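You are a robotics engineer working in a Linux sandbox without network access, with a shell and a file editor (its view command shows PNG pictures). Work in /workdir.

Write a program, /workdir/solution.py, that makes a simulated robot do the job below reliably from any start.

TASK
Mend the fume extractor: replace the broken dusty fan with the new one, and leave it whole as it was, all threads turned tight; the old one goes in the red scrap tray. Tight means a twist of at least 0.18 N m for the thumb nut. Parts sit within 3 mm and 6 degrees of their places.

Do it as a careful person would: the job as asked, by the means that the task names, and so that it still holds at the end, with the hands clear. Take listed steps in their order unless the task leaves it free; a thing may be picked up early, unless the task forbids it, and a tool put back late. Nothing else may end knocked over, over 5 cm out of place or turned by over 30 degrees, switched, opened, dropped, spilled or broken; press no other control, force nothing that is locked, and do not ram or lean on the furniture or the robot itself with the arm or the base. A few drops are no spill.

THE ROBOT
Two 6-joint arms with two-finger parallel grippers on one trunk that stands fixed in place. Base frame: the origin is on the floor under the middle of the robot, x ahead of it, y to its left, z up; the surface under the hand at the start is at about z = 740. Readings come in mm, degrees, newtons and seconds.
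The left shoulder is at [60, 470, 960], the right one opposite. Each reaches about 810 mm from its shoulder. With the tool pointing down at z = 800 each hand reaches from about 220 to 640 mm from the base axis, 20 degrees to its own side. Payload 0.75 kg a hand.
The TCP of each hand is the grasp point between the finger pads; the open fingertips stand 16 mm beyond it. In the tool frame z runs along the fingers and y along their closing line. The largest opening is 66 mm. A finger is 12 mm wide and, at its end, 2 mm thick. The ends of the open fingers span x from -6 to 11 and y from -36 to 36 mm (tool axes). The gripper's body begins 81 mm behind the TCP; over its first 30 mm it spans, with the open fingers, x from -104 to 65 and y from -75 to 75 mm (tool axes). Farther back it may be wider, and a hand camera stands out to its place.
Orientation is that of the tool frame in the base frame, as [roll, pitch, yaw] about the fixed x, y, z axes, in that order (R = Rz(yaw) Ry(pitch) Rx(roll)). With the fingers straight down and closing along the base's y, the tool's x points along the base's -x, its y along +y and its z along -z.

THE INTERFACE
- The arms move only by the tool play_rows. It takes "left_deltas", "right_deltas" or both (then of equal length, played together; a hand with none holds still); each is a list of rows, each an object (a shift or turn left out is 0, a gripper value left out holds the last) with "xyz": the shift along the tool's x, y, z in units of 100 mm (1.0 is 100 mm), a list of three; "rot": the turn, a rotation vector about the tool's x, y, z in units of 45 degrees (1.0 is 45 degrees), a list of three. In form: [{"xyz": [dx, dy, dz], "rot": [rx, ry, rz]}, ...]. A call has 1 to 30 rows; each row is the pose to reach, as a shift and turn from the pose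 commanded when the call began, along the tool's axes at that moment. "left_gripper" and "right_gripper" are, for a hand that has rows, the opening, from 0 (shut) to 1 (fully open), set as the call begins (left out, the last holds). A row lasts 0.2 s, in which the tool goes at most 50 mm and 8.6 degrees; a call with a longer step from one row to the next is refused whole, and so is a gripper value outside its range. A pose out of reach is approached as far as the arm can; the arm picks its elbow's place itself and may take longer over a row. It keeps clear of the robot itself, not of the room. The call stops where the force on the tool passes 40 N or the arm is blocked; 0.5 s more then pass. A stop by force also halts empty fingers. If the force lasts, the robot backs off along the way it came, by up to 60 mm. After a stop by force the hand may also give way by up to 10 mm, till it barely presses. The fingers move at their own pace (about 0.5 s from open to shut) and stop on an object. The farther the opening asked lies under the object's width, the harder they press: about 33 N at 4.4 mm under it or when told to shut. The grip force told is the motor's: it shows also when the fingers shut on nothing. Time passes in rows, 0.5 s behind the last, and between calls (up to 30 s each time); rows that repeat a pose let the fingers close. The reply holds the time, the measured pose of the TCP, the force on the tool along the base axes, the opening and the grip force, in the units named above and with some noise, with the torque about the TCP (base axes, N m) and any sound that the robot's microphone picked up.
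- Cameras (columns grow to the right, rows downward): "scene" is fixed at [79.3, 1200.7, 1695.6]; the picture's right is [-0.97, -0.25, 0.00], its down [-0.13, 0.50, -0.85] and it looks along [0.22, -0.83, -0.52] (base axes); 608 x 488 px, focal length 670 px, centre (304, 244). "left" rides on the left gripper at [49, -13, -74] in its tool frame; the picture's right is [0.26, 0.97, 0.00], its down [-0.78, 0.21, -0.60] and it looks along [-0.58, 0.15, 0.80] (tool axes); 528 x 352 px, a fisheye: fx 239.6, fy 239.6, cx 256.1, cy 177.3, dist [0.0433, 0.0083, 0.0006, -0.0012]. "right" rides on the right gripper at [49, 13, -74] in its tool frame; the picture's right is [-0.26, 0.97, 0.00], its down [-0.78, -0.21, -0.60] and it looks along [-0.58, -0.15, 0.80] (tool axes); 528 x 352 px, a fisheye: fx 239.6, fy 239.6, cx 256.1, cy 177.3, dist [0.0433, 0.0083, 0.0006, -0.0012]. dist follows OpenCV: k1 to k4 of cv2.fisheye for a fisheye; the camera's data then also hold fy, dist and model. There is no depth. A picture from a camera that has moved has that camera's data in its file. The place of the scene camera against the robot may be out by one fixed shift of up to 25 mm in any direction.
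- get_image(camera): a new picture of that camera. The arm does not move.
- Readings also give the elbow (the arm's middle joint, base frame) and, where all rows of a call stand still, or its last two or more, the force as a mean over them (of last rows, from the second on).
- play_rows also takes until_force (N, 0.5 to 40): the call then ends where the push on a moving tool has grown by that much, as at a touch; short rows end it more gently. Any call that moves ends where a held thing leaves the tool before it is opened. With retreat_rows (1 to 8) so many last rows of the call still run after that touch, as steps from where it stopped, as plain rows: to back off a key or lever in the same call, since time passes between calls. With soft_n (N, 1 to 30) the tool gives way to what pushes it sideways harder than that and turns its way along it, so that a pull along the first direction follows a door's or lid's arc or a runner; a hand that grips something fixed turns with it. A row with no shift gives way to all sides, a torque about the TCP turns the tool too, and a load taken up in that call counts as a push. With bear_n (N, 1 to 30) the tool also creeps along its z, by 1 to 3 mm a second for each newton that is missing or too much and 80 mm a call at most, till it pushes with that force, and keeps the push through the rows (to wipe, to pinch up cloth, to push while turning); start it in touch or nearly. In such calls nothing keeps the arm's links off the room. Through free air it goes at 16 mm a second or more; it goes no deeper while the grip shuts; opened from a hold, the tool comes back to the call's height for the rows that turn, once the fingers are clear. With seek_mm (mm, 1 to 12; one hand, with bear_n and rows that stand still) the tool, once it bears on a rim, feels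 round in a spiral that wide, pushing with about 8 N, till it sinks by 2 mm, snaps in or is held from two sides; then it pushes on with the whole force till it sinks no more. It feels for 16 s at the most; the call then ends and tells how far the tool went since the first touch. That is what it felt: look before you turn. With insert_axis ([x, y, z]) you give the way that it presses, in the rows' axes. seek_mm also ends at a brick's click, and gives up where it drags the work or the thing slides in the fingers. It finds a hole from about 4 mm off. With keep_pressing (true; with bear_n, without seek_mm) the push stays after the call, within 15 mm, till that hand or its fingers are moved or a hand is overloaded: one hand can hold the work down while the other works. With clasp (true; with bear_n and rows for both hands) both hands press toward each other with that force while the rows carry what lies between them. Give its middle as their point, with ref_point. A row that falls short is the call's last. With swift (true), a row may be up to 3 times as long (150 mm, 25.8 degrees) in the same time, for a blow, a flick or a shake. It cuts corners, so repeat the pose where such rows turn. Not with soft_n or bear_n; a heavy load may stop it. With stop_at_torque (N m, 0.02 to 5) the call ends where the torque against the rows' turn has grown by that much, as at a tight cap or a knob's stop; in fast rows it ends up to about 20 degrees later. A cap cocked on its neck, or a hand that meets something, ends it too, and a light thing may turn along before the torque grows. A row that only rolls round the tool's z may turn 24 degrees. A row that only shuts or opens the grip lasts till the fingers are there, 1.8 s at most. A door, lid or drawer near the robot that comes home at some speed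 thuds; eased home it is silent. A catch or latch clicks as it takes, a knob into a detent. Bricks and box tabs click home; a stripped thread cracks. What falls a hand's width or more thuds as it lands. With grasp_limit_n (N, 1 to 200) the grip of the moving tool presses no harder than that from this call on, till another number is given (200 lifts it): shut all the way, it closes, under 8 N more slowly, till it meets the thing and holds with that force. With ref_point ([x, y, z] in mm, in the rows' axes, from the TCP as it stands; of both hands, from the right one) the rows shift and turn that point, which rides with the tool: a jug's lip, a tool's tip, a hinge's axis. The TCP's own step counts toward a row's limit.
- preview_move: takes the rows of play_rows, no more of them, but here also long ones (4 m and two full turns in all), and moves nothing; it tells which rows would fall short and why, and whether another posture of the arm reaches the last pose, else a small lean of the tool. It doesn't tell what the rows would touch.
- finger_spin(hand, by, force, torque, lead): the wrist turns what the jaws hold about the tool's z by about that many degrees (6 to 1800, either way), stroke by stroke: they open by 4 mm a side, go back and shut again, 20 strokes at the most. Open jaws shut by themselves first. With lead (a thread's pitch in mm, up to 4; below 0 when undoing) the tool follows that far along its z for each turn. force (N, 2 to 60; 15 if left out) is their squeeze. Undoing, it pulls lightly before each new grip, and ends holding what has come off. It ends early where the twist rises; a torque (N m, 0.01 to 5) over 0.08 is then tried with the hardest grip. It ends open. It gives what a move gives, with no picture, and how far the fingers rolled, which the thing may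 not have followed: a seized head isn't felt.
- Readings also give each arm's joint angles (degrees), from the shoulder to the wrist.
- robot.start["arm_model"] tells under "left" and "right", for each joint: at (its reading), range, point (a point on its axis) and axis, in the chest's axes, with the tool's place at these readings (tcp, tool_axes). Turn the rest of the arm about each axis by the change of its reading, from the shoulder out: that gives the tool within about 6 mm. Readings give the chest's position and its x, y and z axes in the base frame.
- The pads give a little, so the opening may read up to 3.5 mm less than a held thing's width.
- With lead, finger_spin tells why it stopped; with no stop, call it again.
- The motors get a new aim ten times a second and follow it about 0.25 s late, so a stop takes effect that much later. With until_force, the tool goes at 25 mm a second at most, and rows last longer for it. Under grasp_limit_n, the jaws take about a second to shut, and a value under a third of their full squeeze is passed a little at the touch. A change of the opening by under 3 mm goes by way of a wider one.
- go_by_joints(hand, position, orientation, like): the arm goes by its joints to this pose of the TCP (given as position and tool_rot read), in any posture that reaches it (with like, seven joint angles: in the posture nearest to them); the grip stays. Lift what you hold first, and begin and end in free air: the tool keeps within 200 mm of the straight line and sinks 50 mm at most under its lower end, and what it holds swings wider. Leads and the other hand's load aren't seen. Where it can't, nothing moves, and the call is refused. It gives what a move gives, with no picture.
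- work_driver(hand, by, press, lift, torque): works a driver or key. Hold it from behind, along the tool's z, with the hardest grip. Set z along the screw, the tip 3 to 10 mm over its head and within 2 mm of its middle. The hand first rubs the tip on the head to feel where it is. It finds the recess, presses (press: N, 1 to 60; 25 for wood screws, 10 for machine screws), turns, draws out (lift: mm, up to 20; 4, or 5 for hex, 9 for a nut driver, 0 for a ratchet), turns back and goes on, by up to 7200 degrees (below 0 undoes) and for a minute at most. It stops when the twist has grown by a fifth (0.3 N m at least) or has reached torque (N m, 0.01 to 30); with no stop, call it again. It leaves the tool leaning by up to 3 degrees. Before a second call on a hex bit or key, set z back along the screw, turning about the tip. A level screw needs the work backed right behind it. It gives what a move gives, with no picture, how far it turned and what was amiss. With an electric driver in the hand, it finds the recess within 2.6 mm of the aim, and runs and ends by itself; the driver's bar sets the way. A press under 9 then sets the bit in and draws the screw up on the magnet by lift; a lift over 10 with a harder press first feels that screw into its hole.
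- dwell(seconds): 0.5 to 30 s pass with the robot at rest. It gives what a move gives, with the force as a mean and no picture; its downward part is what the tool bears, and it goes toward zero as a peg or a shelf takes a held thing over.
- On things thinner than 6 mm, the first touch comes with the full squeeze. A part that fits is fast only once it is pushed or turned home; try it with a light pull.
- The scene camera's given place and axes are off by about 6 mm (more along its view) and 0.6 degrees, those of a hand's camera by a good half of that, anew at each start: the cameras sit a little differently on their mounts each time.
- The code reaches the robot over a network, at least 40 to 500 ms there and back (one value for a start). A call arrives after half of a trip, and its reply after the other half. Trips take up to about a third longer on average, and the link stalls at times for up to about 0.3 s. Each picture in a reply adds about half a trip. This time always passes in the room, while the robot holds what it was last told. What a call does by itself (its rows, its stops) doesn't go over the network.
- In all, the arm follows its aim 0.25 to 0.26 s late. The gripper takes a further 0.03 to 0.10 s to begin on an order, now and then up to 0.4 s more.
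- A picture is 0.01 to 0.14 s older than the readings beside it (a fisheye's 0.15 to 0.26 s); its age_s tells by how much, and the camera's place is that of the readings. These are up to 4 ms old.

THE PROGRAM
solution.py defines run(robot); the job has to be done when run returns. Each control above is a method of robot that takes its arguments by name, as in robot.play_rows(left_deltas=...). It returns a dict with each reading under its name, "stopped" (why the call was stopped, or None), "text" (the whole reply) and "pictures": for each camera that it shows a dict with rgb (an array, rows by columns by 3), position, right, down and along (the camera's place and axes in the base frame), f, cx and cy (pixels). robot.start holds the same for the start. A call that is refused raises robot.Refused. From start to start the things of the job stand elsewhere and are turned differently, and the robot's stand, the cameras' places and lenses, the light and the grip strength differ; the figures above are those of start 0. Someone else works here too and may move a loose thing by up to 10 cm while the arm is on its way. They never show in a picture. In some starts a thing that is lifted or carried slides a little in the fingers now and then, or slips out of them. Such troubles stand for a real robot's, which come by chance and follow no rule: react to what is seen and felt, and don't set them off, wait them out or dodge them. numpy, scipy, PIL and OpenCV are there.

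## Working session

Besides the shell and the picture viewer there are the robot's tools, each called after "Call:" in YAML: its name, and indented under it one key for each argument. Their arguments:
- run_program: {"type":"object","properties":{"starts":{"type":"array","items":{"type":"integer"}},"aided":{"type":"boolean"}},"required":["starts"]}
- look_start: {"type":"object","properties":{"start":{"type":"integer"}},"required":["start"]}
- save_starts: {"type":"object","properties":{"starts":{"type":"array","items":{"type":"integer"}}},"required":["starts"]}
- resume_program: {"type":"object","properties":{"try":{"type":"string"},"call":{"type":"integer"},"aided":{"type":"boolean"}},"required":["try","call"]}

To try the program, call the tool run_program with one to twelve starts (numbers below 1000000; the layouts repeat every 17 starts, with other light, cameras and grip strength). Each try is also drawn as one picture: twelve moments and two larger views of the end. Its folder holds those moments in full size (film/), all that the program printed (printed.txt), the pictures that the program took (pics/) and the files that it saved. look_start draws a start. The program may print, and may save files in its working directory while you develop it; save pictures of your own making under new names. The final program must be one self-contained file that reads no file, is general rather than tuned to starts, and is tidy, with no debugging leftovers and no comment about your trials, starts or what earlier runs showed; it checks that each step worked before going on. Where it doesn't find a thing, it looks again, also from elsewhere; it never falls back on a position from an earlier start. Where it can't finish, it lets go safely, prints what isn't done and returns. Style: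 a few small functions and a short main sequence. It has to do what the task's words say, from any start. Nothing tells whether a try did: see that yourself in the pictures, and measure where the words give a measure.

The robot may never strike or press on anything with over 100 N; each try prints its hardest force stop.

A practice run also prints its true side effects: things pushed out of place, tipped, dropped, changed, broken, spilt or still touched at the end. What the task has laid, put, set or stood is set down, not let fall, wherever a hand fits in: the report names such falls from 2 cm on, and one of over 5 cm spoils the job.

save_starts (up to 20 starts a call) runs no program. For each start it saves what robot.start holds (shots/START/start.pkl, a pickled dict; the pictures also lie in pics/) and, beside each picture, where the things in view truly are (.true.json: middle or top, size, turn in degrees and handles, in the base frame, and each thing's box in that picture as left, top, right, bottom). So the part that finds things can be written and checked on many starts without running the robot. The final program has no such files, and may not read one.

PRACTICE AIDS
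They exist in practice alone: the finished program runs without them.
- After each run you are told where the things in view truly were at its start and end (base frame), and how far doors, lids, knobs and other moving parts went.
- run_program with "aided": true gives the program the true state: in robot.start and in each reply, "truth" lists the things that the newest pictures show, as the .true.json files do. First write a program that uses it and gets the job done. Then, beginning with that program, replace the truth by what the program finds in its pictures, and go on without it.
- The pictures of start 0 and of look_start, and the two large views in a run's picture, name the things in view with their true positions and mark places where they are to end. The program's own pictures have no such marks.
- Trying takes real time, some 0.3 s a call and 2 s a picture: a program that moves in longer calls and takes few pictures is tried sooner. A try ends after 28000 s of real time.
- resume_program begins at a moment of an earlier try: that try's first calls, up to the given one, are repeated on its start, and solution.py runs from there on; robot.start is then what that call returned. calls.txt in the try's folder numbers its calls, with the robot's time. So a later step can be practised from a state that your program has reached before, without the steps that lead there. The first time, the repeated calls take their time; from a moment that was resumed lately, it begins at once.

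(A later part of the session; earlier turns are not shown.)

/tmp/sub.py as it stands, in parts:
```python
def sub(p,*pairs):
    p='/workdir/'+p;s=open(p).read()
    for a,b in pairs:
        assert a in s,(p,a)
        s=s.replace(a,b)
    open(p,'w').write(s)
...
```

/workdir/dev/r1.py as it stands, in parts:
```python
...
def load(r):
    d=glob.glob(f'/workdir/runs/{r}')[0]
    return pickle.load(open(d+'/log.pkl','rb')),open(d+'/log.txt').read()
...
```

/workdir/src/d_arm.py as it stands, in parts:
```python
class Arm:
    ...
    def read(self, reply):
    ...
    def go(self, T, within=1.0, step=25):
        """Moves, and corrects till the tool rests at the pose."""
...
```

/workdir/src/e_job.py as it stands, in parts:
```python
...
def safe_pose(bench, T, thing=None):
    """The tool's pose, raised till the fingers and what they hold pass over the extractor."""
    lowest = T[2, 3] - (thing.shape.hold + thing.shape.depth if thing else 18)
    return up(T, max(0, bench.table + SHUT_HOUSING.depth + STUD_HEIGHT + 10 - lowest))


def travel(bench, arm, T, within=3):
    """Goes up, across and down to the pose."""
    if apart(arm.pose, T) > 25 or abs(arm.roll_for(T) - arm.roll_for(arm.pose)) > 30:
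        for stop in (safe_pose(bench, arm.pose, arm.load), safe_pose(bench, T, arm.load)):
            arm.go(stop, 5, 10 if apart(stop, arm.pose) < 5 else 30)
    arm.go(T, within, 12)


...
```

```bash
cd /workdir; cat > dev/clear.py <<'E'
import pickle,glob,sys,numpy as np
np.set_printoptions(precision=1,suppress=True,linewidth=200)
low=[]
for d in sorted(sum([glob.glob(f'/workdir/runs/{p}*') for p in sys.argv[1].split(',')],[])):
    try: st,C=pickle.load(open(d+'/calls.pkl','rb'))
    except: continue
    last={};prev=st
    for i,(n,r) in enumerate([('s',st)]+C):
        if 'right_position' not in r: continue
        T=r.get('truth',[]);names=[t['name'] for t in T]
        dv=np.array(r['right_position'])-prev['right_position'];dl=np.array(r['left_position'])-prev['left_position']
        for t in T:
            if 'centre' in t and names.count(t['name'])==1 and 'nut' not in t['name']:
                p=np.array(t['centre']);l=last.get(t['name'])
                held=min(np.linalg.norm(p-r[h+'_position']) for h in('left','right'))<45
                if l and not held and not l[2] and np.linalg.norm(p-l[1])>6 and not(t['name'] in('carbon filter','extractor grille','new fan','broken dusty fan') and p[2]>768):
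                    print(d.split('/')[-1],t['name'],l[0],'->',i,l[1],'moved',p-l[1],'| hand',np.array(prev['right_position']),dv,'w',r['right_gripper_width'], 'left' if np.linalg.norm(dl)>3 else '')
                last[t['name']]=(i,p,held)
        if np.linalg.norm(dv[:2])>40 and n=='play_rows':
            low.append((min(r['right_position'][2],prev['right_position'][2]),round(r['right_gripper_width']),r['right_gripper_force']>10,d.split('/')[-1],i))
        prev=r
for name,f in (('empty',lambda l:not l[2]),('nut',lambda l:l[2] and 23<=l[1]<=26),('fan',lambda l:l[2] and l[1]>28),('filter',lambda l:l[2] and l[1]<15)):
    z=np.array([l[0] for l in low if f(l)]);print(name,len(z),np.percentile(z,[0,1,5,25,50]),[l[3:] for l in sorted(low) if f(l)][:4])
E
python3 dev/clear.py 028,031,032; ls dev
```

```text
028_start56 new fan 207 -> 208 [ 412. -284.  758.] moved [-88.  41.   0.] | hand [ 484.8 -293.2  865.4] [ -4.4  -3.6 -73.1] w 41.2 
028_start56 new fan 232 -> 233 [ 327. -240.  758.] moved [ 6. -3.  0.] | hand [ 273.1 -214.3  781.1] [-0.4  0.5  0. ] w 40.9 
031_start58 extractor housing 123 -> 124 [ 457. -153.  789.] moved [-4. -4.  4.] | hand [ 451.9 -218.2  846.8] [-4.3 -0.6  8.3] w 23.8 
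031_start61 extractor housing 50 -> 51 [ 448. -128.  789.] moved [-23. -20.   0.] | hand [ 445.7 -127.1  839.3] [-23.4 -19.4   0.3] w 23.0 
031_start61 extractor housing 1218 -> 1219 [ 423. -148.  789.] moved [18. 16.  0.] | hand [ 423.  -146.3  841.1] [19.  16.8 -0.7] w 22.9 
032_start62 extractor housing 143 -> 144 [ 397. -157.  789.] moved [ -35. -121.    0.] | hand [ 423.1 -102.6  860. ] [-154.2 -425.3   10.6] w 24.0 
032_start62 new fan 143 -> 144 [ 320. -370.  758.] moved [-19. -20.   0.] | hand [ 423.1 -102.6  860. ] [-154.2 -425.3   10.6] w 24.0 
032_start64 broken dusty fan 449 -> 450 [318.   8. 758.] moved [-13.  27.   0.] | hand [ 275.4 -451.5 1055.5] [0.  0.  0.1] w 48.6 left
032_start65 extractor housing 67 -> 68 [500. -86. 789.] moved [-63. -64.   0.] | hand [501.5 -94.7 842.4] [-63.8 -63.9  -0.1] w 22.8 
032_start65 extractor grille 548 -> 549 [ 308. -502.  750.] moved [-49.  26.   0.] | hand [ 310.2 -497.4  869.8] [ -3.1  -4.1 -70.6] w 38.7 
032_start65 extractor housing 865 -> 866 [ 435. -151.  789.] moved [61. 58.  0.] | hand [ 435.9 -159.5  839.2] [62.5 59.5 -0.6] w 23.3 
032_start66 broken dusty fan 433 -> 434 [344. -19. 758.] moved [-12.  58.   0.] | hand [ 284.6 -451.7 1055.8] [-0.1  0.   0.1] w 49.2 left
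032_start70 extractor housing 51 -> 52 [ 565. -243.  789.] moved [-33. -21.   0.] | hand [ 565.6 -240.4  840.9] [-33.5 -21.5   0.1] w 23.1 
032_start70 extractor housing 755 -> 756 [ 529. -265.  789.] moved [29. 15.  0.] | hand [ 529.7 -263.7  842.4] [29.4 15.8 -1. ] w 23.0 
empty 1766 [855.9 862.2 864.7 867.4 879.5] [('031_start58', 599), ('028_start52', 572), ('032_start64', 589), ('031_start61', 931)]
nut 227 [838.6 859.5 861.6 866.  869.4] [('032_start65', 866), ('032_start65', 68), ('032_start67', 486), ('032_start62', 144)]
fan 70 [882.6 884.2 885.9 889.2 890.8] [('028_start43', 433), ('028_start60', 431), ('032_start65', 410), ('028_start56', 596)]
filter 74 [862.3 862.9 868.5 872.1 875.4] [('028_start56', 161), ('031_start61', 358), ('032_start72', 362), ('031_start61', 709)]
calls.py
clear.py
dd.pkl
final.sh
fing.pkl
fits.pkl
geo.py
h1.py
h2.py
h3.py
h4.py
h5.py
h6.py
l1.py
lay.py
lib0.py
lib1.py
m1.py
m10.py
m11.py
m12.py
m13.py
m14.py
m15.py
m16.py
m2.py
m3.py
m4.py
m5.py
m6.py
m7.py
m8.py
m9.py
main1.py
main2.py
main3.py
mk.sh
mkstate.py
moved.py
n1.py
n2.py
n3.py
n4.py
n5.py
n6.py
n7.py
off.pkl
off2.pkl
p1.py
pics.py
r1.py
slips.py
state0.pkl
sum.sh
t1.py
t2.py
t20.py
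t21.py
t3.py
t4.py
t5.py
v1.py
v2.py
v3.py
v4.py
v5.py
v6.py
w1.py
w2.py
```

```bash
cd /workdir; cp -r src /tmp/src_032; python3 - <<'E'
exec(open('/tmp/sub.py').read())
sub('src/e_job.py',
("STUD_HEIGHT + 10 - lowest","STUD_HEIGHT + 22 - lowest"),
("arm.go(stop, 5, 10 if","arm.go(stop, 4, 10 if"))
E
grep -n "safe_pose" src/*.py; cat dev/t20.py dev/t21.py dev/mk.sh; cat src/c_vision.py
```

```text
src/e_job.py:36:def safe_pose(bench, T, thing=None):
src/e_job.py:45:        for stop in (safe_pose(bench, arm.pose, arm.load), safe_pose(bench, T, arm.load)):
src/e_job.py:59:    arm.go(safe_pose(bench, arm.pose), 5, 10)
src/e_job.py:70:    travel(bench, arm, safe_pose(bench, T), 6)
src/e_job.py:134:        travel(bench, arm, safe_pose(bench, viewpoint(arm, thing.pose, 60)))
src/e_job.py:214:    return (tilt_of(T) < 41 and all(arm.reaches(pose, stretch) for pose in (T, safe_pose(bench, T, thing)))
src/e_job.py:250:    arm.move(safe_pose(bench, up(start, 10), thing), 6)
src/e_job.py:324:    first, height = base.pose, safe_pose(bench, up(arm.pose, -300), arm.load)[2, 3]
src/e_job.py:380:    arm.go(safe_pose(bench, arm.pose), 5, 10)
def trial(robot):
    bench=Bench(robot);arm=bench.right;nut=bench.nuts[0]
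    for s in [(survey,),(unscrew,nut),(set_aside,nut)]: persist(bench,*s)
    rng=np.random.default_rng(int(bench.housing.pose[0,3]))
    for k in range(2):
        try:
            bay=find_bay(bench,arm);nut.spot=up(bay,15);park(bench,arm,nut);nut.pose=flat(*nut.pose[:3,3],yaw_of(bay))
            goal=up(bay,17)@flat(yaw=180)@tipped(-80)
            take(bench,arm,nut,[goal])
            travel(bench,arm,up(goal,70)@nut.grasp)
            lean=rng.uniform(110,118) if k==0 else rng.uniform(60,100)
            arm.go(up(bay,17+60)@flat(yaw=180)@tipped(-lean)@nut.grasp,4);note('DROP',lean);nut.pose=arm.pose@inv(nut.grasp);arm.grip(45)
            free_hand(bench,arm)
            persist(bench,locate,nut)
        except Trouble as t:
            note('TROUBLE',t);arm.reset();free_hand(bench,arm)
_pp=parking_place;_done=set()
def parking_place(bench,arm,thing):
    T=_pp(bench,arm,thing)
    if id(thing) in _done: return T
    _done.add(id(thing))
    p=bench.new_fan.pose[:2,3];d=p-bench.housing.pose[:2,3];d=d/norm(d)
    off={'thumb nut':20,'filter':60,'grille':75}[thing.name]
    side=np.array([-d[1],d[0]]);side=side*np.sign(side@(arm.shoulder[:2,3]-p))
    note('TROUBLE forced spot for',thing.name)
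    return flat(*(p+off*side),T[2,3])
_un=unscrew
def unscrew(bench,arm,nut):
    if 'x' in _done: return _un(bench,arm,nut)
    _done.add('x');note('TROUBLE forced early end')
    reach_nut(bench,arm,nut)
    while nut.undone<5: stroke(bench, arm, nut, SWEEP, -2 * SWEEP)
    free_hand(bench,arm)
#!/bin/bash
# mk.sh trialfile|- [try call]
cd /workdir/src; R=None; [ -n "$3" ] && R="('$2',$3)"
(cat [a-y]_*.py; echo "RESUME=$R"; cat z_dev.py; [ "$1" != - ] && cat ../dev/$1) > ../solution.py; python3 -m py_compile ../solution.py

GRID = np.moveaxis(np.mgrid[140:700:4, -900:300:4], 0, -1).astype(float)     # places on the table


def distances(T):
    return norm(GRID - T[:2, 3], axis=2)


def peak(values):
    return GRID[np.unravel_index(values.argmax(), values.shape)]


class View:
    """A picture of a hand camera, with the camera's pose and what hides the room in it."""

    def __init__(self, picture, pose):
        self.picture, self.pose = picture, pose
        self.rgb = cv2.GaussianBlur(picture["rgb"].astype(np.float32), (0, 0), .7)
        v, u = np.indices(self.rgb.shape[:2])
        self.clear = (np.hypot(u - picture["cx"], v - picture["cy"]) < 1.1 * picture["f"]).astype(np.uint8)
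        self.clear[:3] = self.clear[-3:] = self.clear[:, :3] = self.clear[:, -3:] = 0

    def pixels(self, points):
        p, (x, y, z) = self.picture, np.moveaxis(carry(inv(self.pose), points), -1, 0)
        r = np.hypot(x, y) + 1e-9
        t = np.arctan2(r, z)
        s = t * np.polyval([*p["dist"][::-1], 1], np.minimum(t * t, 2)) / r
        return np.stack([p["cx"] + p["f"] * s * x, p["cy"] + p["fy"] * s * y], -1)

    def hide(self, corners):
        """Leaves out the part of the picture that the convex body with these corners covers."""
        corners, t = np.array(corners), np.linspace(0, 1, 6)[:, None, None, None]
        uv = self.pixels((t * corners + (1 - t) * corners[:, None]).reshape(-1, 3))
        hull = cv2.convexHull(np.round(uv).astype(np.int32))
        cv2.fillConvexPoly(self.clear, hull, 0)
        cv2.polylines(self.clear, [hull], True, 0, 5)

    def hide_fingers(self, tool, opening):
        """Leaves out the fingers, and uses their grey to take the light's colour out of the picture."""
        before = self.clear.copy()
        for hull in FINGER_HULLS:
            for side in (1, -1):
                self.hide(carry(tool, (hull + np.array([0, opening / 2, 0])) * [1, side, 1]))
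        tint = np.median(self.rgb[before > self.clear], axis=0)
        self.rgb *= tint[1] / tint

    def from_above(self, xy, z):
        """The colours at these places of a level plane, and where they are in view."""
        uv = self.pixels(np.dstack([xy, np.full(xy.shape[:2], z)])).astype(np.float32)
        return cv2.remap(self.rgb, uv, None, cv2.INTER_LINEAR), cv2.remap(self.clear, uv, None, cv2.INTER_NEAREST) > 0

    def edges(self, image, T, model, reach):
        """The strongest edge across each point of the model: pixel, normal, whether found, whether in view."""
        points, out = carry(T, model[:, :3]), model[:, 3:6] @ T[:3, :3].T
        uv = self.pixels(points)
        normal = (self.pixels(points + .1 * model[:, 6:9] @ T[:3, :3].T) - uv) @ [[0, -1], [1, 0]]
        normal *= (np.sign(((self.pixels(points + .1 * out) - uv) * normal).sum(1)) / norm(normal, axis=1))[:, None]
        steps = np.arange(-reach - 1, reach + 1.01, .5)
        along = uv[:, None] + steps[:, None] * normal[:, None]
        profile = map_coordinates(image, [along[..., 1], along[..., 0]], order=1, mode="nearest")
        slope = profile[:, 2:] - profile[:, :-2]
        slope = np.where(model[:, 9:10] == 0, abs(slope), slope * model[:, 9:10])
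        crests = slope[:, 1:-1] * (slope[:, 1:-1] >= np.maximum(slope[:, :-2], slope[:, 2:]))
        k = np.argmax(crests * np.exp(-.35 * (steps[2:-2] / reach) ** 2), 1) + 1
        a, b, c = (slope[np.arange(len(k)), k + i] for i in (-1, 0, 1))
        offset = steps[k + 1] + .5 * np.clip(.5 * (a - c) / np.minimum(a - 2 * b + c, -1e-6), -1, 1)
        shown = map_coordinates(self.clear, uv.T[::-1], order=0) > 0
        return uv + offset[:, None] * normal, normal, shown & (b > 2.5) & (b >= a) & (b >= c), shown

    def fit(self, shape, guess, spread, reaches=(6, 4, 3, 2), pivot=np.eye(4)):
        """The pose near the guess that lays the shape on the picture's edges, and the share of its points that
        then lie on one. The spread is in mm and degrees, along and about the axes of the pivot in the shape."""
        model, v = shape.edges_from(carry(inv(guess), self.pose[:3, 3])), np.zeros(7)
        parts = [(shape.grey(self.rgb), model)] + [(70 * np.log(self.rgb[..., 0] + 8), hole) for hole in shape.holes]
        model = np.vstack([model, *shape.holes])
        glare = np.maximum(model[:, 9], 0) if shape.shiny else model[:, 9]      # Bright parts look a little larger.
        prior = np.r_[.5 / np.array(spread[:3]), .5 / np.radians(spread[3:]), 1] ** 2

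        def pose(v):
            return guess @ pivot @ frame(turn(v[3:6]), v[:3]) @ inv(pivot)

        def misses(v):
            gap = self.pixels(carry(pose(v), model[found, :3])) - uv[found]
            return (gap * normal[found]).sum(1) + v[6] * glare[found]

        for reach in reaches:
            edges = [self.edges(image, pose(v), part, reach) for image, part in parts]
            uv, normal, found, shown = map(np.concatenate, zip(*edges))
            if found.sum() < 12:
                return guess, 0.0
            for _ in range(3):
                r = misses(v)
                J = np.array([(misses(v + d) - r) / 1e-4 for d in 1e-4 * np.eye(7)]).T
                w = 1 / (1 + (r / (.2 * reach)) ** 2)
                v = v - np.linalg.solve(J.T @ (J * w[:, None]) + np.diag(prior), J.T @ (w * r) + prior * v)
        return pose(v), (abs(misses(v)) < (1 if shape.shiny else .7)).sum() / max(shown.sum(), .35 * len(model))

    def candidates(self, shape, near, radius, swing, count):
        """Level poses, within radius and swing of near, at which the picture looks most like the shape."""
        model = shape.edges[shape.edges[:, 2] == shape.edges[0, 2]]
        cell = max(1.0, norm(self.pose[:3, 3] - near[:3, 3]) / 240)
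        half, span = int(shape.radius / cell) + 2, int(radius / cell)
        grid = np.moveaxis(np.mgrid[-span - half:span + half + 1, -span - half:span + half + 1], 0, -1) * cell
        rgb, clear = self.from_above(grid + near[:2, 3], near[2, 3] + model[0, 2])
        gx, gy = np.gradient(shape.grey(rgb))
        strength = np.hypot(gx, gy) + 3
        gx, gy = gx / strength * clear, gy / strength * clear
        field = cv2.GaussianBlur(np.dstack([gx, gy, gx * gx - gy * gy, 2 * gx * gy]).astype(np.float32), (0, 0), .8)
        best, yaws, swing = -1.0, 0.0, min(swing, shape.period / 2)
        for yaw in yaw_of(near) + np.arange(-swing, swing + 1, 3):
            at = np.round(carry(flat(yaw=yaw), model[:, :3])[:, :2] / cell).astype(int) + half
            (nx, ny, _), sign = carry(flat(yaw=yaw), model[:, 3:6]).T, model[:, 9]
            kernel = np.zeros((2 * half + 1, 2 * half + 1, 4), np.float32)
            either = np.c_[nx * nx - ny * ny, 2 * nx * ny] * (sign == 0)[:, None]
            np.add.at(kernel, tuple(at.T), np.c_[sign * nx, sign * ny, either])
            score = cv2.matchTemplate(field, kernel, cv2.TM_CCORR)
            best, yaws = np.maximum(best, score), np.where(score > best, yaw, yaws)
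        coloured = np.uint8((rgb @ np.float32(shape.colour) > 5) & clear)
        best *= cv2.dilate(coloured, np.ones((half + 2, half + 2)))[half:-half, half:-half]
        poses = []
        while len(poses) < count and best.max() > 0:
            i, j = np.unravel_index(best.argmax(), best.shape)
            poses.append(flat(*near[:3, 3] + np.array([i - span, j - span, 0]) * cell, yaws[i, j]))
            cv2.circle(best, (int(j), int(i)), int(5 / cell) + 1, -1, -1)
        return poses

    def matches(self, shape, near, radius, swing, spread):
        """Poses of the shape around near, each with its quality."""
        guesses = [level(near), *self.candidates(shape, near, radius, swing, 6)]
        if tilt_of(near) > 4 and not shape.bodies:
            guesses.append(near)
        return [self.fit(shape, T, spread, (4, 3, 2, 2)) for T in guesses]

    def brass(self, z):
        """How much yellower than their surroundings the places of GRID look at this height."""
        rgb, clear = self.from_above(GRID, z)
        tone = cv2.blur(70 * np.log((rgb[..., :2].min(2) + 8) / (rgb[..., 2] + 8)), (3, 3))
        return (tone - median_filter(tone, 13)) * clear * (rgb @ np.float32(NUT.colour) > 0)

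    def likeness(self, shape, T):
        """How well a nut's outline and dark hole fit the picture, at the pose shifted by -10 to 10 mm each way."""
        def shadow(*bodies):
            image = np.zeros((204, 204), np.float32)
            for body in bodies:
                rays = carry(axis, body) - eye
                places = eye + rays * (z - eye[2]) / rays[:, 2:] - T[:3, 3]
                cv2.fillConvexPoly(image, cv2.convexHull(np.int32(102 + 4 * places[:, 1::-1])), 1)
            return cv2.GaussianBlur(cv2.resize(image, (51, 51), interpolation=cv2.INTER_AREA), (0, 0), 1.3)

        eye, axis, z = self.pose[:3, 3], T @ tipped(shape.tilt), T[2, 3] - 4.65
        rgb, _ = self.from_above(T[:2, 3] + np.moveaxis(np.mgrid[-35:36, -35:36], 0, -1), z)
        score = cv2.matchTemplate(shape.grey(rgb), shadow(*NUT.bodies), cv2.TM_CCOEFF_NORMED)
        facing = axis[:3, 2] @ (eye - T[:3, 3]) / norm(eye - T[:3, 3])
        if abs(facing) > .25:
            dark = cv2.morphologyEx(np.log(rgb[..., 1] + 8), cv2.MORPH_BLACKHAT, np.ones((11, 11)))
            hole = shadow(cylinder(2.5, 0 if facing > 0 else -NUT.depth))
            score += .07 * cv2.matchTemplate(dark, hole / hole.sum(), cv2.TM_CCORR)
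        return cv2.dilate(score, np.ones((3, 3)))

    def unevenness(self, T):
        """How much the tone varies round the hole of a nut that lies flat. Upside down, its boss shows there."""
        around = np.moveaxis(np.mgrid[-20:21, -20:21], 0, -1)
        shade = np.log(self.from_above(T[:2, 3] + around, T[2, 3])[0][..., 0] + 8)
        dark = cv2.blur(cv2.morphologyEx(shade, cv2.MORPH_BLACKHAT, np.ones((9, 9))), (3, 3))
        dark *= norm(around, axis=2) < 10
        from_hole = norm(around - around.reshape(-1, 2)[dark.argmax()], axis=2)
        return shade[(from_hole > 5) & (from_hole < 10)].std()

    def table_end(self):
        """The y up to which the table's wood is seen on the right. The wall stands there."""
        rgb, clear = self.from_above(GRID, TABLE)
        wood = clear & (rgb[..., 0] > 1.25 * rgb[..., 2])
        return min(GRID[0, wood.sum(0) > 25, 1], default=self.pose[1, 3] - 100)

    def clutter(self, z):
        """Which places of the table are well in view, and which of those are not bare."""
        rgb, clear = self.from_above(GRID, z)
        clear &= distances(flat(80) @ self.pose) < 290
        shade = np.log(rgb + 10)
        contrast = cv2.morphologyEx(shade, cv2.MORPH_GRADIENT, np.ones((3, 3)))
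        even = clear & (contrast[..., 1] < .18) & (contrast.max(2) < .5)
        bare = even & (abs(shade[..., 1] - np.median(shade[even, 1])) < .55)
        rough = cv2.morphologyEx(np.uint8(clear & ~bare), cv2.MORPH_OPEN, np.ones((2, 2)))
        _, patches, stats, _ = cv2.connectedComponentsWithStats(rough)
        return clear, (rough > 0) & (stats[patches, cv2.CC_STAT_AREA] > 12)


def room_map(views, z):
    """For each place of GRID: how far around it the table is seen to be bare."""
    seen, cluttered = np.any([view.clutter(z) for view in views], axis=0)
    room = 4 * cv2.distanceTransform(np.pad(np.uint8(seen & ~cluttered), 1), cv2.DIST_L2, 5)[1:-1, 1:-1]
    _, patches = cv2.connectedComponents(np.uint8(room > 16))
    below = np.array([distances(view.pose) < 90 for view in views]).any(0)
    return room * np.isin(patches, patches[below & (patches > 0)])
```

```bash
cd /workdir; sed -i 's/nut.spot=up(bay,15);park(bench,arm,nut);/park(bench,arm,nut,up(bay,15));/' dev/t20.py; cat src/z_dev.py; dev/mk.sh t20.py
```

```text
import pickle, os, json, traceback, time
np.set_printoptions(precision=2,suppress=True,linewidth=200)
LAGS=[];TXT=[];PICS=[];CALLS=[];COUNT=[0]
def ps(T): return f'{T[:3,3]} yaw {yaw_of(T):.1f} tilt {tilt_of(T):.1f}'
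def note(*a): TXT.append(f'[{COUNT[0]}] '+' '.join(ps(x) if isinstance(x,np.ndarray) and x.shape==(4,4) else f'{x:.2f}' if isinstance(x,float) else str(x) for x in a))
def keep(arm,view): PICS.append(dict(call=COUNT[0],pic=dict(view.picture,T=view.pose),pose=arm.pose,q=arm.q,width=arm.opening,hand=arm.hand))
def tell(arm,tag):
    r,h=arm.reply,arm.hand
    note(tag,'t',r['time_s'],arm.pose[:3,3],'F',r.get(h+'_mean force',r[h+'_force']),'M',r[h+'_wrist_torque'],'w',arm.opening,'lag',arm.command-arm.q)
def truths(*names):
    for t in CALLS[-1][1].get('truth',[]):
        if any(n in t['name'] for n in names): note('   T',t['name'],t.get('centre'),t['yaw'],t.get('tilt'),t.get('foot_top_z'))
class Tap:
    def __init__(s,robot):
        s.robot,s.Refused,s.start,s.replay=robot,robot.Refused,robot.start,[]
        if RESUME:
            if RESUME[0]: s.start,calls=pickle.load(open(f'/workdir/runs/{RESUME[0]}/calls.pkl','rb'));s.replay=calls[:RESUME[1]]
            else: COUNT[0]=RESUME[1]
    def __getattr__(s,name):
        def call(**kw):
            if s.replay:
                n,r=s.replay.pop(0);assert n==name,(n,name,COUNT)
            else: r=getattr(s.robot,name)(**kw)
            CALLS.append((name,r));COUNT[0]+=1
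            extra=[l for l in r['text'].split('\n') if l and not l.startswith(('left_','right_','chest','time_s','taken','right joints','left joints'))]
            if extra: note('  >>',name,extra)
            return r
        return call
_run=globals().get('run')
def run(robot):
    tap=Tap(robot)
    try: (globals().get('trial') or _run)(tap)
    finally:
        note('cpu',time.process_time())
        open('log.txt','w').write('\n'.join(TXT)+'\n');pickle.dump((tap.start,CALLS),open('calls.pkl','wb'));pickle.dump(PICS,open('log.pkl','wb'));pickle.dump(LAGS,open('lags.pkl','wb'))
```

Call:
run_program:
  starts: [62,63,65,68,71]
  aided: true

```text
start 62: the program ran to its end; ended at 892 s after 497 calls; force stops 0; side effects: none; picture: runs/033_start62/film.png
truly, at the start (base frame, mm): extractor housing middle [396.0, -158.0, 789.0], turned -117.0 degrees; new fan middle [320.0, -370.0, 758.0], turned -52.0 degrees; carbon filter middle [396.0, -158.0, 805.0], turned -117.0 degrees; extractor grille middle [396.0, -158.0, 828.0], turned -117.0 degrees; thumb nut middle [424.0, -103.0, 829.0], turned -117.0 degrees; thumb nut middle [368.0, -213.0, 829.0], turned -117.0 degrees; scrap top [412.0, 91.0, 744.0], turned -95.0 degrees; red scrap tray middle [412.0, 91.0, 755.0], turned -95.0 degrees; green plug middle [434.0, 346.0, 746.0], turned -90.0 degrees
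truly, at the end (base frame, mm): extractor housing middle [397.0, -157.0, 789.0], turned -116.0 degrees; new fan middle [320.0, -370.0, 758.0], turned -52.0 degrees; carbon filter middle [397.0, -157.0, 805.0], turned -117.0 degrees; extractor grille middle [397.0, -157.0, 828.0], turned -116.0 degrees; thumb nut middle [337.0, -643.0, 747.0], turned -47.0 degrees; thumb nut middle [369.0, -213.0, 829.0], turned -116.0 degrees; scrap top [412.0, 91.0, 744.0], turned -95.0 degrees; yellow plug middle [434.0, 460.0, 746.0], turned -90.0 degrees; green plug middle [434.0, 346.0, 746.0], turned -90.0 degrees; safety goggles middle [780.0, -618.0, 777.0], turned -105.0 degrees

start 63: the program ran to its end; ended at 1238 s after 604 calls; force stops 0; side effects: none; picture: runs/033_start63/film.png
truly, at the start (base frame, mm): extractor housing middle [404.0, -114.0, 789.0], turned -81.0 degrees; new fan middle [461.0, -306.0, 758.0], turned 113.0 degrees; carbon filter middle [404.0, -114.0, 805.0], turned -81.0 degrees; extractor grille middle [404.0, -114.0, 828.0], turned -81.0 degrees; thumb nut middle [394.0, -52.0, 829.0], turned -81.0 degrees; thumb nut middle [414.0, -175.0, 829.0], turned -81.0 degrees; scrap top [406.0, 99.0, 744.0], turned -96.0 degrees; red scrap tray middle [406.0, 99.0, 755.0], turned -96.0 degrees; green plug middle [434.0, 346.0, 746.0], turned -90.0 degrees; leaflet middle [731.0, -117.0, 873.0], turned -84.0 degrees
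truly, at the end (base frame, mm): extractor housing middle [404.0, -114.0, 789.0], turned -81.0 degrees; new fan middle [461.0, -306.0, 758.0], turned 113.0 degrees; carbon filter middle [404.0, -114.0, 805.0], turned -81.0 degrees; extractor grille middle [404.0, -114.0, 828.0], turned -81.0 degrees; thumb nut middle [394.0, -53.0, 829.0], turned -81.0 degrees; thumb nut middle [333.0, -518.0, 747.0], turned -167.0 degrees; scrap top [406.0, 99.0, 744.0], turned -96.0 degrees; yellow plug middle [434.0, 460.0, 746.0], turned -90.0 degrees; green plug middle [434.0, 346.0, 746.0], turned -90.0 degrees; safety goggles middle [780.0, -618.0, 777.0], turned -105.0 degrees

start 65: the program ran to its end; ended at 464 s after 267 calls; force stops 0; side effects: none; picture: runs/033_start65/film.png
truly, at the start (base frame, mm): extractor housing middle [500.0, -86.0, 789.0], turned -92.0 degrees; new fan middle [397.0, -340.0, 758.0], turned 73.0 degrees; carbon filter middle [500.0, -86.0, 805.0], turned -92.0 degrees; extractor grille middle [500.0, -86.0, 828.0], turned -92.0 degrees; thumb nut middle [502.0, -24.0, 829.0], turned -92.0 degrees; thumb nut middle [498.0, -148.0, 829.0], turned -92.0 degrees; scrap top [493.0, 142.0, 744.0], turned -91.0 degrees; red scrap tray middle [493.0, 142.0, 755.0], turned -91.0 degrees; leaflet middle [700.0, -110.0, 873.0], turned -83.0 degrees
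truly, at the end (base frame, mm): extractor housing middle [435.0, -148.0, 789.0], turned -89.0 degrees; new fan middle [397.0, -340.0, 758.0], turned 73.0 degrees; carbon filter middle [435.0, -148.0, 805.0], turned -89.0 degrees; extractor grille middle [435.0, -148.0, 828.0], turned -89.0 degrees; thumb nut middle [346.0, -470.0, 747.0], turned -158.0 degrees; thumb nut middle [436.0, -210.0, 829.0], turned -89.0 degrees; scrap top [493.0, 142.0, 744.0], turned -91.0 degrees; green plug middle [384.0, 396.0, 746.0], turned -90.0 degrees; yellow plug middle [384.0, 510.0, 746.0], turned -90.0 degrees; safety goggles middle [730.0, -568.0, 777.0], turned -105.0 degrees

start 68: the program ran to its end; ended at 476 s after 305 calls; force stops 0; side effects: none; picture: runs/033_start68/film.png
truly, at the start (base frame, mm): extractor housing middle [449.0, -167.0, 789.0], turned -81.0 degrees; new fan middle [275.0, -235.0, 758.0], turned 161.0 degrees; carbon filter middle [449.0, -167.0, 805.0], turned -81.0 degrees; extractor grille middle [449.0, -167.0, 828.0], turned -81.0 degrees; thumb nut middle [439.0, -105.0, 829.0], turned -81.0 degrees; thumb nut middle [458.0, -228.0, 829.0], turned -81.0 degrees; scrap top [375.0, 46.0, 744.0], turned -95.0 degrees; red scrap tray middle [375.0, 46.0, 755.0], turned -95.0 degrees; leaflet middle [657.0, -20.0, 873.0], turned -97.0 degrees
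truly, at the end (base frame, mm): extractor housing middle [448.0, -169.0, 789.0], turned -82.0 degrees; new fan middle [275.0, -235.0, 758.0], turned 161.0 degrees; carbon filter middle [448.0, -168.0, 805.0], turned -82.0 degrees; extractor grille middle [448.0, -169.0, 828.0], turned -82.0 degrees; thumb nut middle [439.0, -107.0, 829.0], turned -82.0 degrees; thumb nut middle [300.0, -616.0, 747.0], turned -160.0 degrees; scrap top [375.0, 46.0, 744.0], turned -95.0 degrees; green plug middle [384.0, 396.0, 746.0], turned -90.0 degrees; yellow plug middle [384.0, 510.0, 746.0], turned -90.0 degrees; safety goggles middle [730.0, -568.0, 777.0], turned -105.0 degrees

start 71: the program ran to its end; ended at 558 s after 321 calls; force stops 0; side effects: none; picture: runs/033_start71/film.png
truly, at the start (base frame, mm): extractor housing middle [294.0, -76.0, 789.0], turned -36.0 degrees; new fan middle [495.0, -62.0, 758.0], turned 90.0 degrees; carbon filter middle [294.0, -76.0, 805.0], turned -36.0 degrees; extractor grille middle [294.0, -76.0, 828.0], turned -36.0 degrees; thumb nut middle [244.0, -39.0, 829.0], turned -36.0 degrees; thumb nut middle [344.0, -113.0, 829.0], turned -36.0 degrees; scrap top [489.0, 250.0, 744.0], turned -70.0 degrees; red scrap tray middle [489.0, 250.0, 755.0], turned -70.0 degrees; green plug middle [384.0, 496.0, 746.0], turned -90.0 degrees; leaflet middle [713.0, 46.0, 873.0], turned -88.0 degrees
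truly, at the end (base frame, mm): extractor housing middle [294.0, -77.0, 789.0], turned -37.0 degrees; new fan middle [495.0, -62.0, 758.0], turned 90.0 degrees; carbon filter middle [294.0, -77.0, 805.0], turned -37.0 degrees; extractor grille middle [294.0, -77.0, 828.0], turned -37.0 degrees; thumb nut middle [244.0, -39.0, 829.0], turned -37.0 degrees; thumb nut middle [561.0, -486.0, 747.0], turned 58.0 degrees; scrap top [489.0, 250.0, 744.0], turned -70.0 degrees; safety goggles middle [730.0, -468.0, 777.0], turned -105.0 degrees; green plug middle [384.0, 496.0, 746.0], turned -90.0 degrees; yellow plug middle [384.0, 610.0, 746.0], turned -90.0 degrees; red scrap tray middle [489.0, 250.0, 755.0], turned -70.0 degrees
```

```bash
cd /workdir; for d in runs/033_*; do echo == $d; grep -E "DROP|TROUBLE|lies|uneven|T thumb|upright|examine" $d/log.txt | grep -v "829.0\]" | cut -c1-190; done
```

```text
== runs/033_start62
[209] DROP 110.58
[225] examine [ 440.65 -529.    740.64] yaw -8.8 tilt 0.0 51.9969 [ 464. -500.]
[235] examine [ 461.66 -497.1   740.64] yaw -3.8 tilt 0.0 58.394745 [ 464. -496.]
[235]   lies [0.23 0.23 0.  ] 0.0: 1.028; 43: 1.011; 90: 0.956; 180: 0.989; [ 461.07 -496.44  755.64] yaw 0.0 tilt 0.0
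[235]   uneven [0.02 0.03 0.01]
[235]    T thumb nut [462.0, -496.0, 747.0] -158.00 0 [740.0, 755.0]
[288] DROP 85.82
[305] examine [ 318.82 -556.42  740.64] yaw -18.4 tilt 0.0 43.18175 [ 328. -564.]
[305]   lies [0.21 0.2  0.  ] 0.0: 0.983; 43: 0.954; 90: 0.919; 180: 1.002; [ 325.38 -566.85  749.94] yaw 0.0 tilt 0.0
[305]   uneven [0.09 0.11 0.14]
[305]    T thumb nut [325.0, -566.0, 747.0] 66.00 180 [740.0, 755.0]
[320] upright 180 False [ 532.   -472.    740.64] yaw -90.2 tilt 0.0
[346] examine [ 532.   -472.    740.64] yaw -0.2 tilt 0.0 58.283348 [ 532. -472.]
[346]   lies [0.22 0.22 0.11] 0.0: 0.969; 43: 0.938; 90: 0.885; 180: 0.992; [ 531.2  -473.33  749.94] yaw 0.0 tilt 0.0
[346]   uneven [0.1  0.11 0.14]
[346] upright 180 True [ 532.   -472.    740.64] yaw -90.2 tilt 0.0
[355] TROUBLE the thumb nut slipped out of the fingers
[371] examine [ 529.82 -471.26  740.64] yaw -0.1 tilt 0.0 58.93568 [ 532. -468.]
[371]   lies [0.22 0.22 0.11] 0.0: 0.970; 43: 0.940; 90: 0.885; 180: 0.994; [ 528.66 -473.1   749.94] yaw 0.0 tilt 0.0
[371]   uneven [0.11 0.1  0.16]
[371]    T thumb nut [529.0, -473.0, 747.0] 55.00 180 [740.0, 755.0]
[386] upright 180 False [ 336.   -644.    740.64] yaw 7.8 tilt 0.0
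[410] examine [ 336.   -644.    740.64] yaw -32.2 tilt 0.0 42.339287 [ 336. -644.]
[410]   lies [0.21 0.2  0.15] 0.0: 0.974; 43: 0.935; 90: 0.880; 180: 0.987; [ 335.04 -646.28  749.94] yaw 0.0 tilt 0.0
[410]   uneven [0.09 0.1  0.12]
[410]    T thumb nut [335.0, -645.0, 747.0] 55.00 180 [740.0, 755.0]
[410] upright 180 True [ 336.   -644.    740.64] yaw 7.8 tilt 0.0
[438] examine [ 340.54 -643.38  740.64] yaw -31.7 tilt 0.0 42.44316 [ 340. -652.]
[438]   lies [0.19 0.19 0.2 ] 0.0: 0.898; 43: 0.928; 90: 0.993; 180: 0.868; [ 337.58 -647.37  757.76] yaw -170.0 tilt 0.0
[438]    T thumb nut [341.0, -646.0, 752.0] -80.00 90 [735.0, 770.0]
[438] upright 90 False [ 336.   -644.    740.64] yaw 7.8 tilt 0.0
[466] examine [ 336.   -644.    740.64] yaw -32.2 tilt 0.0 39.00007 [ 336. -640.]
[466]   lies [0.21 0.19 0.18] 0.0: 0.903; 43: 0.927; 90: 0.990; 180: 0.868; [ 338.5  -645.83  757.76] yaw 10.0 tilt 0.0
[466]    T thumb nut [336.0, -645.0, 752.0] 97.00 90 [735.0, 770.0]
[466] upright 90 True [ 336.   -644.    740.64] yaw 7.8 tilt 0.0
[494] examine [ 340.54 -643.38  740.64] yaw -31.7 tilt 0.0 40.54466 [ 336. -648.]
[494]   lies [0.21 0.21 0.07] 0.0: 0.989; 43: 0.969; 90: 0.893; 180: 0.965; [ 336.14 -644.57  755.64] yaw 0.0 tilt 0.0
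[494]   uneven [0.02 0.02 0.01]
[494]    T thumb nut [337.0, -643.0, 747.0] -47.00 0 [740.0, 755.0]
== runs/033_start63
[214] DROP 112.42
[230] examine [ 340.33 -512.25  738.35] yaw -8.6 tilt 0.0 59.494736 [ 332. -500.]
[230]   lies [0.19 0.19 0.2 ] 0.0: 0.897; 43: 0.931; 90: 0.978; 180: 0.904; [ 333.78 -497.89  755.47] yaw -60.0 tilt 0.0
[230]    T thumb nut [330.0, -493.0, 752.0] 25.00 90 [740.0, 765.0]
[245] upright 90 False [ 528.   -508.    738.35] yaw -94.7 tilt 0.0
[269] examine [ 528.   -508.    738.35] yaw -4.7 tilt 0.0 55.842342 [ 532. -512.]
[269]   lies [0.18 0.18 0.18] 0.0: 0.891; 43: 0.926; 90: 0.961; 180: 0.903; [ 531.87 -509.57  755.47] yaw -90.0 tilt 0.0
[269]    T thumb nut [530.0, -506.0, 752.0] -4.00 90 [740.0, 765.0]
[269] upright 90 True [ 528.   -508.    738.35] yaw -94.7 tilt 0.0
[281] TROUBLE the thumb nut slipped out of the fingers
[296] examine [ 530.34 -510.33  738.35] yaw -4.9 tilt 0.0 49.337814 [ 524. -460.]
[306] examine [ 524.63 -458.53  738.35] yaw 1.4 tilt 0.0 55.512608 [ 524. -460.]
[306]   lies [0.18 0.2  0.19] 0.0: 0.885; 43: 0.920; 90: 0.973; 180: 0.899; [ 522.67 -456.83  755.47] yaw 140.0 tilt 0.0
[306]    T thumb nut [522.0, -458.0, 752.0] -129.00 90 [736.0, 769.0]
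[321] upright 90 False [ 348.   -504.    738.35] yaw -71.8 tilt 0.0
[347] examine [ 348.   -504.    738.35] yaw -6.8 tilt 0.0 57.038536 [ 348. -508.]
[347]   lies [0.19 0.19 0.2 ] 0.0: 0.907; 43: 0.945; 90: 0.982; 180: 0.910; [ 349.   -505.46  755.47] yaw -70.0 tilt 0.0
[347]    T thumb nut [346.0, -501.0, 752.0] 18.00 90 [736.0, 769.0]
[347] upright 90 True [ 348.   -504.    738.35] yaw -71.8 tilt 0.0
[374] examine [ 349.43 -508.35  738.35] yaw -7.6 tilt 0.0 57.936745 [ 352. -504.]
[374]   lies [0.22 0.22 0.12] 0.0: 0.981; 43: 0.943; 90: 0.887; 180: 0.984; [ 351.37 -504.7   747.65] yaw 0.0 tilt 0.0
[374]   uneven [0.01 0.03 0.02]
[374]    T thumb nut [349.0, -502.0, 747.0] 126.00 0 [740.0, 755.0]
[425] DROP 78.10
[441] examine [ 534.81 -519.66  738.35] yaw -6.0 tilt 0.0 40.68141 [ 524. -540.]
[441]   lies [0.14 0.15 0.13] 0.0: 0.830; 43: 0.807; 90: 0.737; 180: 0.916; [ 526.86 -544.62  747.65] yaw 0.0 tilt 0.0
[441]   uneven [0.08 0.07 0.13]
[441]    T thumb nut [525.0, -543.0, 747.0] 6.00 180 [740.0, 755.0]
[456] upright 180 False [ 340.   -532.    738.35] yaw -77.5 tilt 0.0
[465] TROUBLE the thumb nut slipped out of the fingers
[480] examine [ 524.41 -543.01  738.35] yaw -8.9 tilt 0.0 42.316437 [ 512. -552.]
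[480]   lies [0.15 0.16 0.05] 0.0: 0.839; 43: 0.811; 90: 0.758; 180: 0.912; [ 511.43 -553.    747.65] yaw 0.0 tilt 0.0
[480]   uneven [0.08 0.07 0.13]
[480]    T thumb nut [509.0, -552.0, 747.0] 14.00 180 [740.0, 755.0]
[495] upright 180 False [ 332.   -520.    738.35] yaw -75.4 tilt 0.0
[520] examine [ 332.   -520.    738.35] yaw -10.4 tilt 0.0 53.65808 [ 332. -516.]
[520]   lies [0.18 0.19 0.13] 0.0: 0.873; 43: 0.849; 90: 0.794; 180: 0.957; [ 333.6  -521.    747.65] yaw 0.0 tilt 0.0
[520]   uneven [0.08 0.09 0.13]
[520]    T thumb nut [331.0, -519.0, 747.0] 15.00 180 [740.0, 755.0]
[520] upright 180 True [ 332.   -520.    738.35] yaw -75.4 tilt 0.0
[546] examine [ 333.15 -524.43  738.35] yaw -11.3 tilt 0.0 46.311436 [ 336. -520.]
[546]   lies [0.14 0.13 0.17] 0.0: 0.853; 43: 0.886; 90: 0.935; 180: 0.858; [ 335.42 -521.53  755.47] yaw 110.0 tilt 0.0
[546]    T thumb nut [333.0, -521.0, 752.0] -167.00 90 [740.0, 765.0]
[546] upright 90 False [ 332.   -520.    738.35] yaw -75.4 tilt 0.0
[573] examine [ 332.   -520.    738.35] yaw -10.4 tilt 0.0 51.80264 [ 332. -520.]
[573]   lies [0.14 0.14 0.19] 0.0: 0.871; 43: 0.902; 90: 0.943; 180: 0.880; [ 332.92 -521.32  755.47] yaw -70.0 tilt 0.0
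[573]    T thumb nut [330.0, -517.0, 752.0] 14.00 90 [740.0, 765.0]
[573] upright 90 True [ 332.   -520.    738.35] yaw -75.4 tilt 0.0
[601] examine [ 333.15 -524.43  738.35] yaw -11.3 tilt 0.0 51.68577 [ 336. -516.]
[601]   lies [0.18 0.21 0.08] 0.0: 0.955; 43: 0.916; 90: 0.867; 180: 0.964; [ 335.43 -520.61  747.65] yaw 0.0 tilt 0.0
[601]   uneven [0.01 0.03 0.01]
[601]    T thumb nut [333.0, -518.0, 747.0] -167.00 0 [740.0, 755.0]
== runs/033_start65
[239] TROUBLE the right hand was stopped: something is under it
[244]   >> play_rows ["stopped in row 3 (right hand): the force on the tool changed by as much as was asked; the commanded pose now lies on the row's line, as far along as the tool got"]
[265] TROUBLE the right hand was stopped: the pose is out of reach
== runs/033_start68
[210] DROP 110.26
[226] examine [ 354.89 -560.24  739.51] yaw -17.0 tilt 0.0 39.472378 [ 392. -600.]
[236] examine [ 393.23 -602.15  739.51] yaw -21.6 tilt 0.0 43.43837 [ 396. -600.]
[236]   lies [0.2  0.15 0.17] 0.0: 0.897; 43: 0.920; 90: 0.975; 180: 0.871; [ 395.13 -602.78  756.63] yaw 30.0 tilt 0.0
[236]    T thumb nut [396.0, -603.0, 752.0] -52.00 90 [736.0, 769.0]
[251] upright 90 False [ 452.   -416.    739.51] yaw -32.2 tilt 0.0
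[263] TROUBLE the thumb nut slipped out of the fingers
[279] examine [ 397.44 -603.    739.51] yaw -21.5 tilt 0.0 41.147484 [ 380. -612.]
[279]   lies [0.21 0.2  0.02] 0.0: 0.995; 43: 0.974; 90: 0.904; 180: 0.967; [ 377.79 -613.93  754.51] yaw 0.0 tilt 0.0
[279]   uneven [0.01 0.02 0.01]
[279]    T thumb nut [381.0, -612.0, 747.0] -160.00 0 [740.0, 755.0]
[302] TROUBLE the thumb nut is not where it was
== runs/033_start71
[221] DROP 115.04
[237] examine [ 422.05 -366.36  739.83] yaw 15.9 tilt 0.0 41.48365 [ 388. -388.]
[247] examine [ 386.34 -390.48  739.83] yaw 13.7 tilt 0.0 40.826508 [ 388. -388.]
[247]   lies [0.15 0.16 0.1 ] 0.0: 0.930; 43: 0.887; 90: 0.832; 180: 0.927; [ 385.21 -391.76  754.83] yaw 0.0 tilt 0.0
[247]   uneven [0.02 0.03 0.01]
[247]    T thumb nut [394.0, -391.0, 747.0] -162.00 0 [740.0, 755.0]
[302] DROP 60.73
[318] examine [ 555.44 -467.35  739.83] yaw 0.3 tilt 0.0 42.590034 [ 552. -492.]
[318]   lies [0.19 0.19 0.09] 0.0: 0.938; 43: 0.906; 90: 0.848; 180: 0.950; [ 552.2  -487.68  749.13] yaw 0.0 tilt 0.0
[318]   uneven [0.01 0.01 0.02]
[318]    T thumb nut [561.0, -486.0, 747.0] 58.00 0 [740.0, 755.0]
```

```bash
cd /workdir; sed -n '/^\[279\]/,$p' runs/033_start68/log.txt | cut -c1-170; python3 dev/clear.py 033 | head; dev/mk.sh -
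```

```text
[279] examine [ 397.44 -603.    739.51] yaw -21.5 tilt 0.0 41.147484 [ 380. -612.]
[279]   lies [0.21 0.2  0.02] 0.0: 0.995; 43: 0.974; 90: 0.904; 180: 0.967; [ 377.79 -613.93  754.51] yaw 0.0 tilt 0.0
[279]   uneven [0.01 0.02 0.01]
[279]    T thumb nut [439.0, -107.0, 829.0] -82.00 0 [822.0, 837.0]
[279]    T thumb nut [381.0, -612.0, 747.0] -160.00 0 [740.0, 755.0]
[282]   see thumb nut [ 378.1  -613.81  755.75] 3 0 0.83; [ 378.29 -613.38  755.47] -3 0 0.73;
[297] bay [ 440.   -416.    739.51] yaw -31.9 tilt 0.0 166.94
[298] plan thumb nut 597 0 roll 3.07 10.00 [ 440.   -416.    754.51] yaw 28.1 tilt 0.0
[302]   see thumb nut [ 378.1  -613.81  755.75] 3 0 0.00;
[302] TROUBLE the thumb nut is not where it was
[305] cpu 20.27
033_start65 extractor housing 67 -> 68 [500. -86. 789.] moved [-63. -64.   0.] | hand [500.4 -95.1 838.6] [-63.  -64.3  -0.2] w 23.2 
empty 279 [873.3 874.8 876.8 878.7 880.5] [('033_start65', 56), ('033_start68', 39), ('033_start62', 338), ('033_start62', 35)]
nut 19 [838.4 844.9 870.7 875.8 877.3] [('033_start65', 68), ('033_start65', 211), ('033_start62', 145), ('033_start63', 504)]Traceback (most recent call last):
  File "/workdir/dev/clear.py", line 23, in <module>
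    z=np.array([l[0] for l in low if f(l)]);print(name,len(z),np.percentile(z,[0,1,5,25,50]),[l[3:] for l in sorted(low) if f(l)][:4])
                                                              ~~~~~~~~~~~~~^^^^^^^^^^^^^^^^^
    return _quantile_unchecked(
        a, q, axis, out, overwrite_input, method, keepdims, weights)
    return _ureduce(a,
                    func=_quantile_ureduce_func,
    ...<5 lines>...
                    overwrite_input=overwrite_input,
                    method=method)
    r = func(a, **kwargs)
    result = _quantile(arr,
                       quantiles=q,
    ...<2 lines>...
                       out=out,
                       weights=wgt)
    slices_having_nans = np.isnan(arr[-1, ...])
                                  ~~~^^^^^^^^^
IndexError: index -1 is out of bounds for axis 0 with size 0
```

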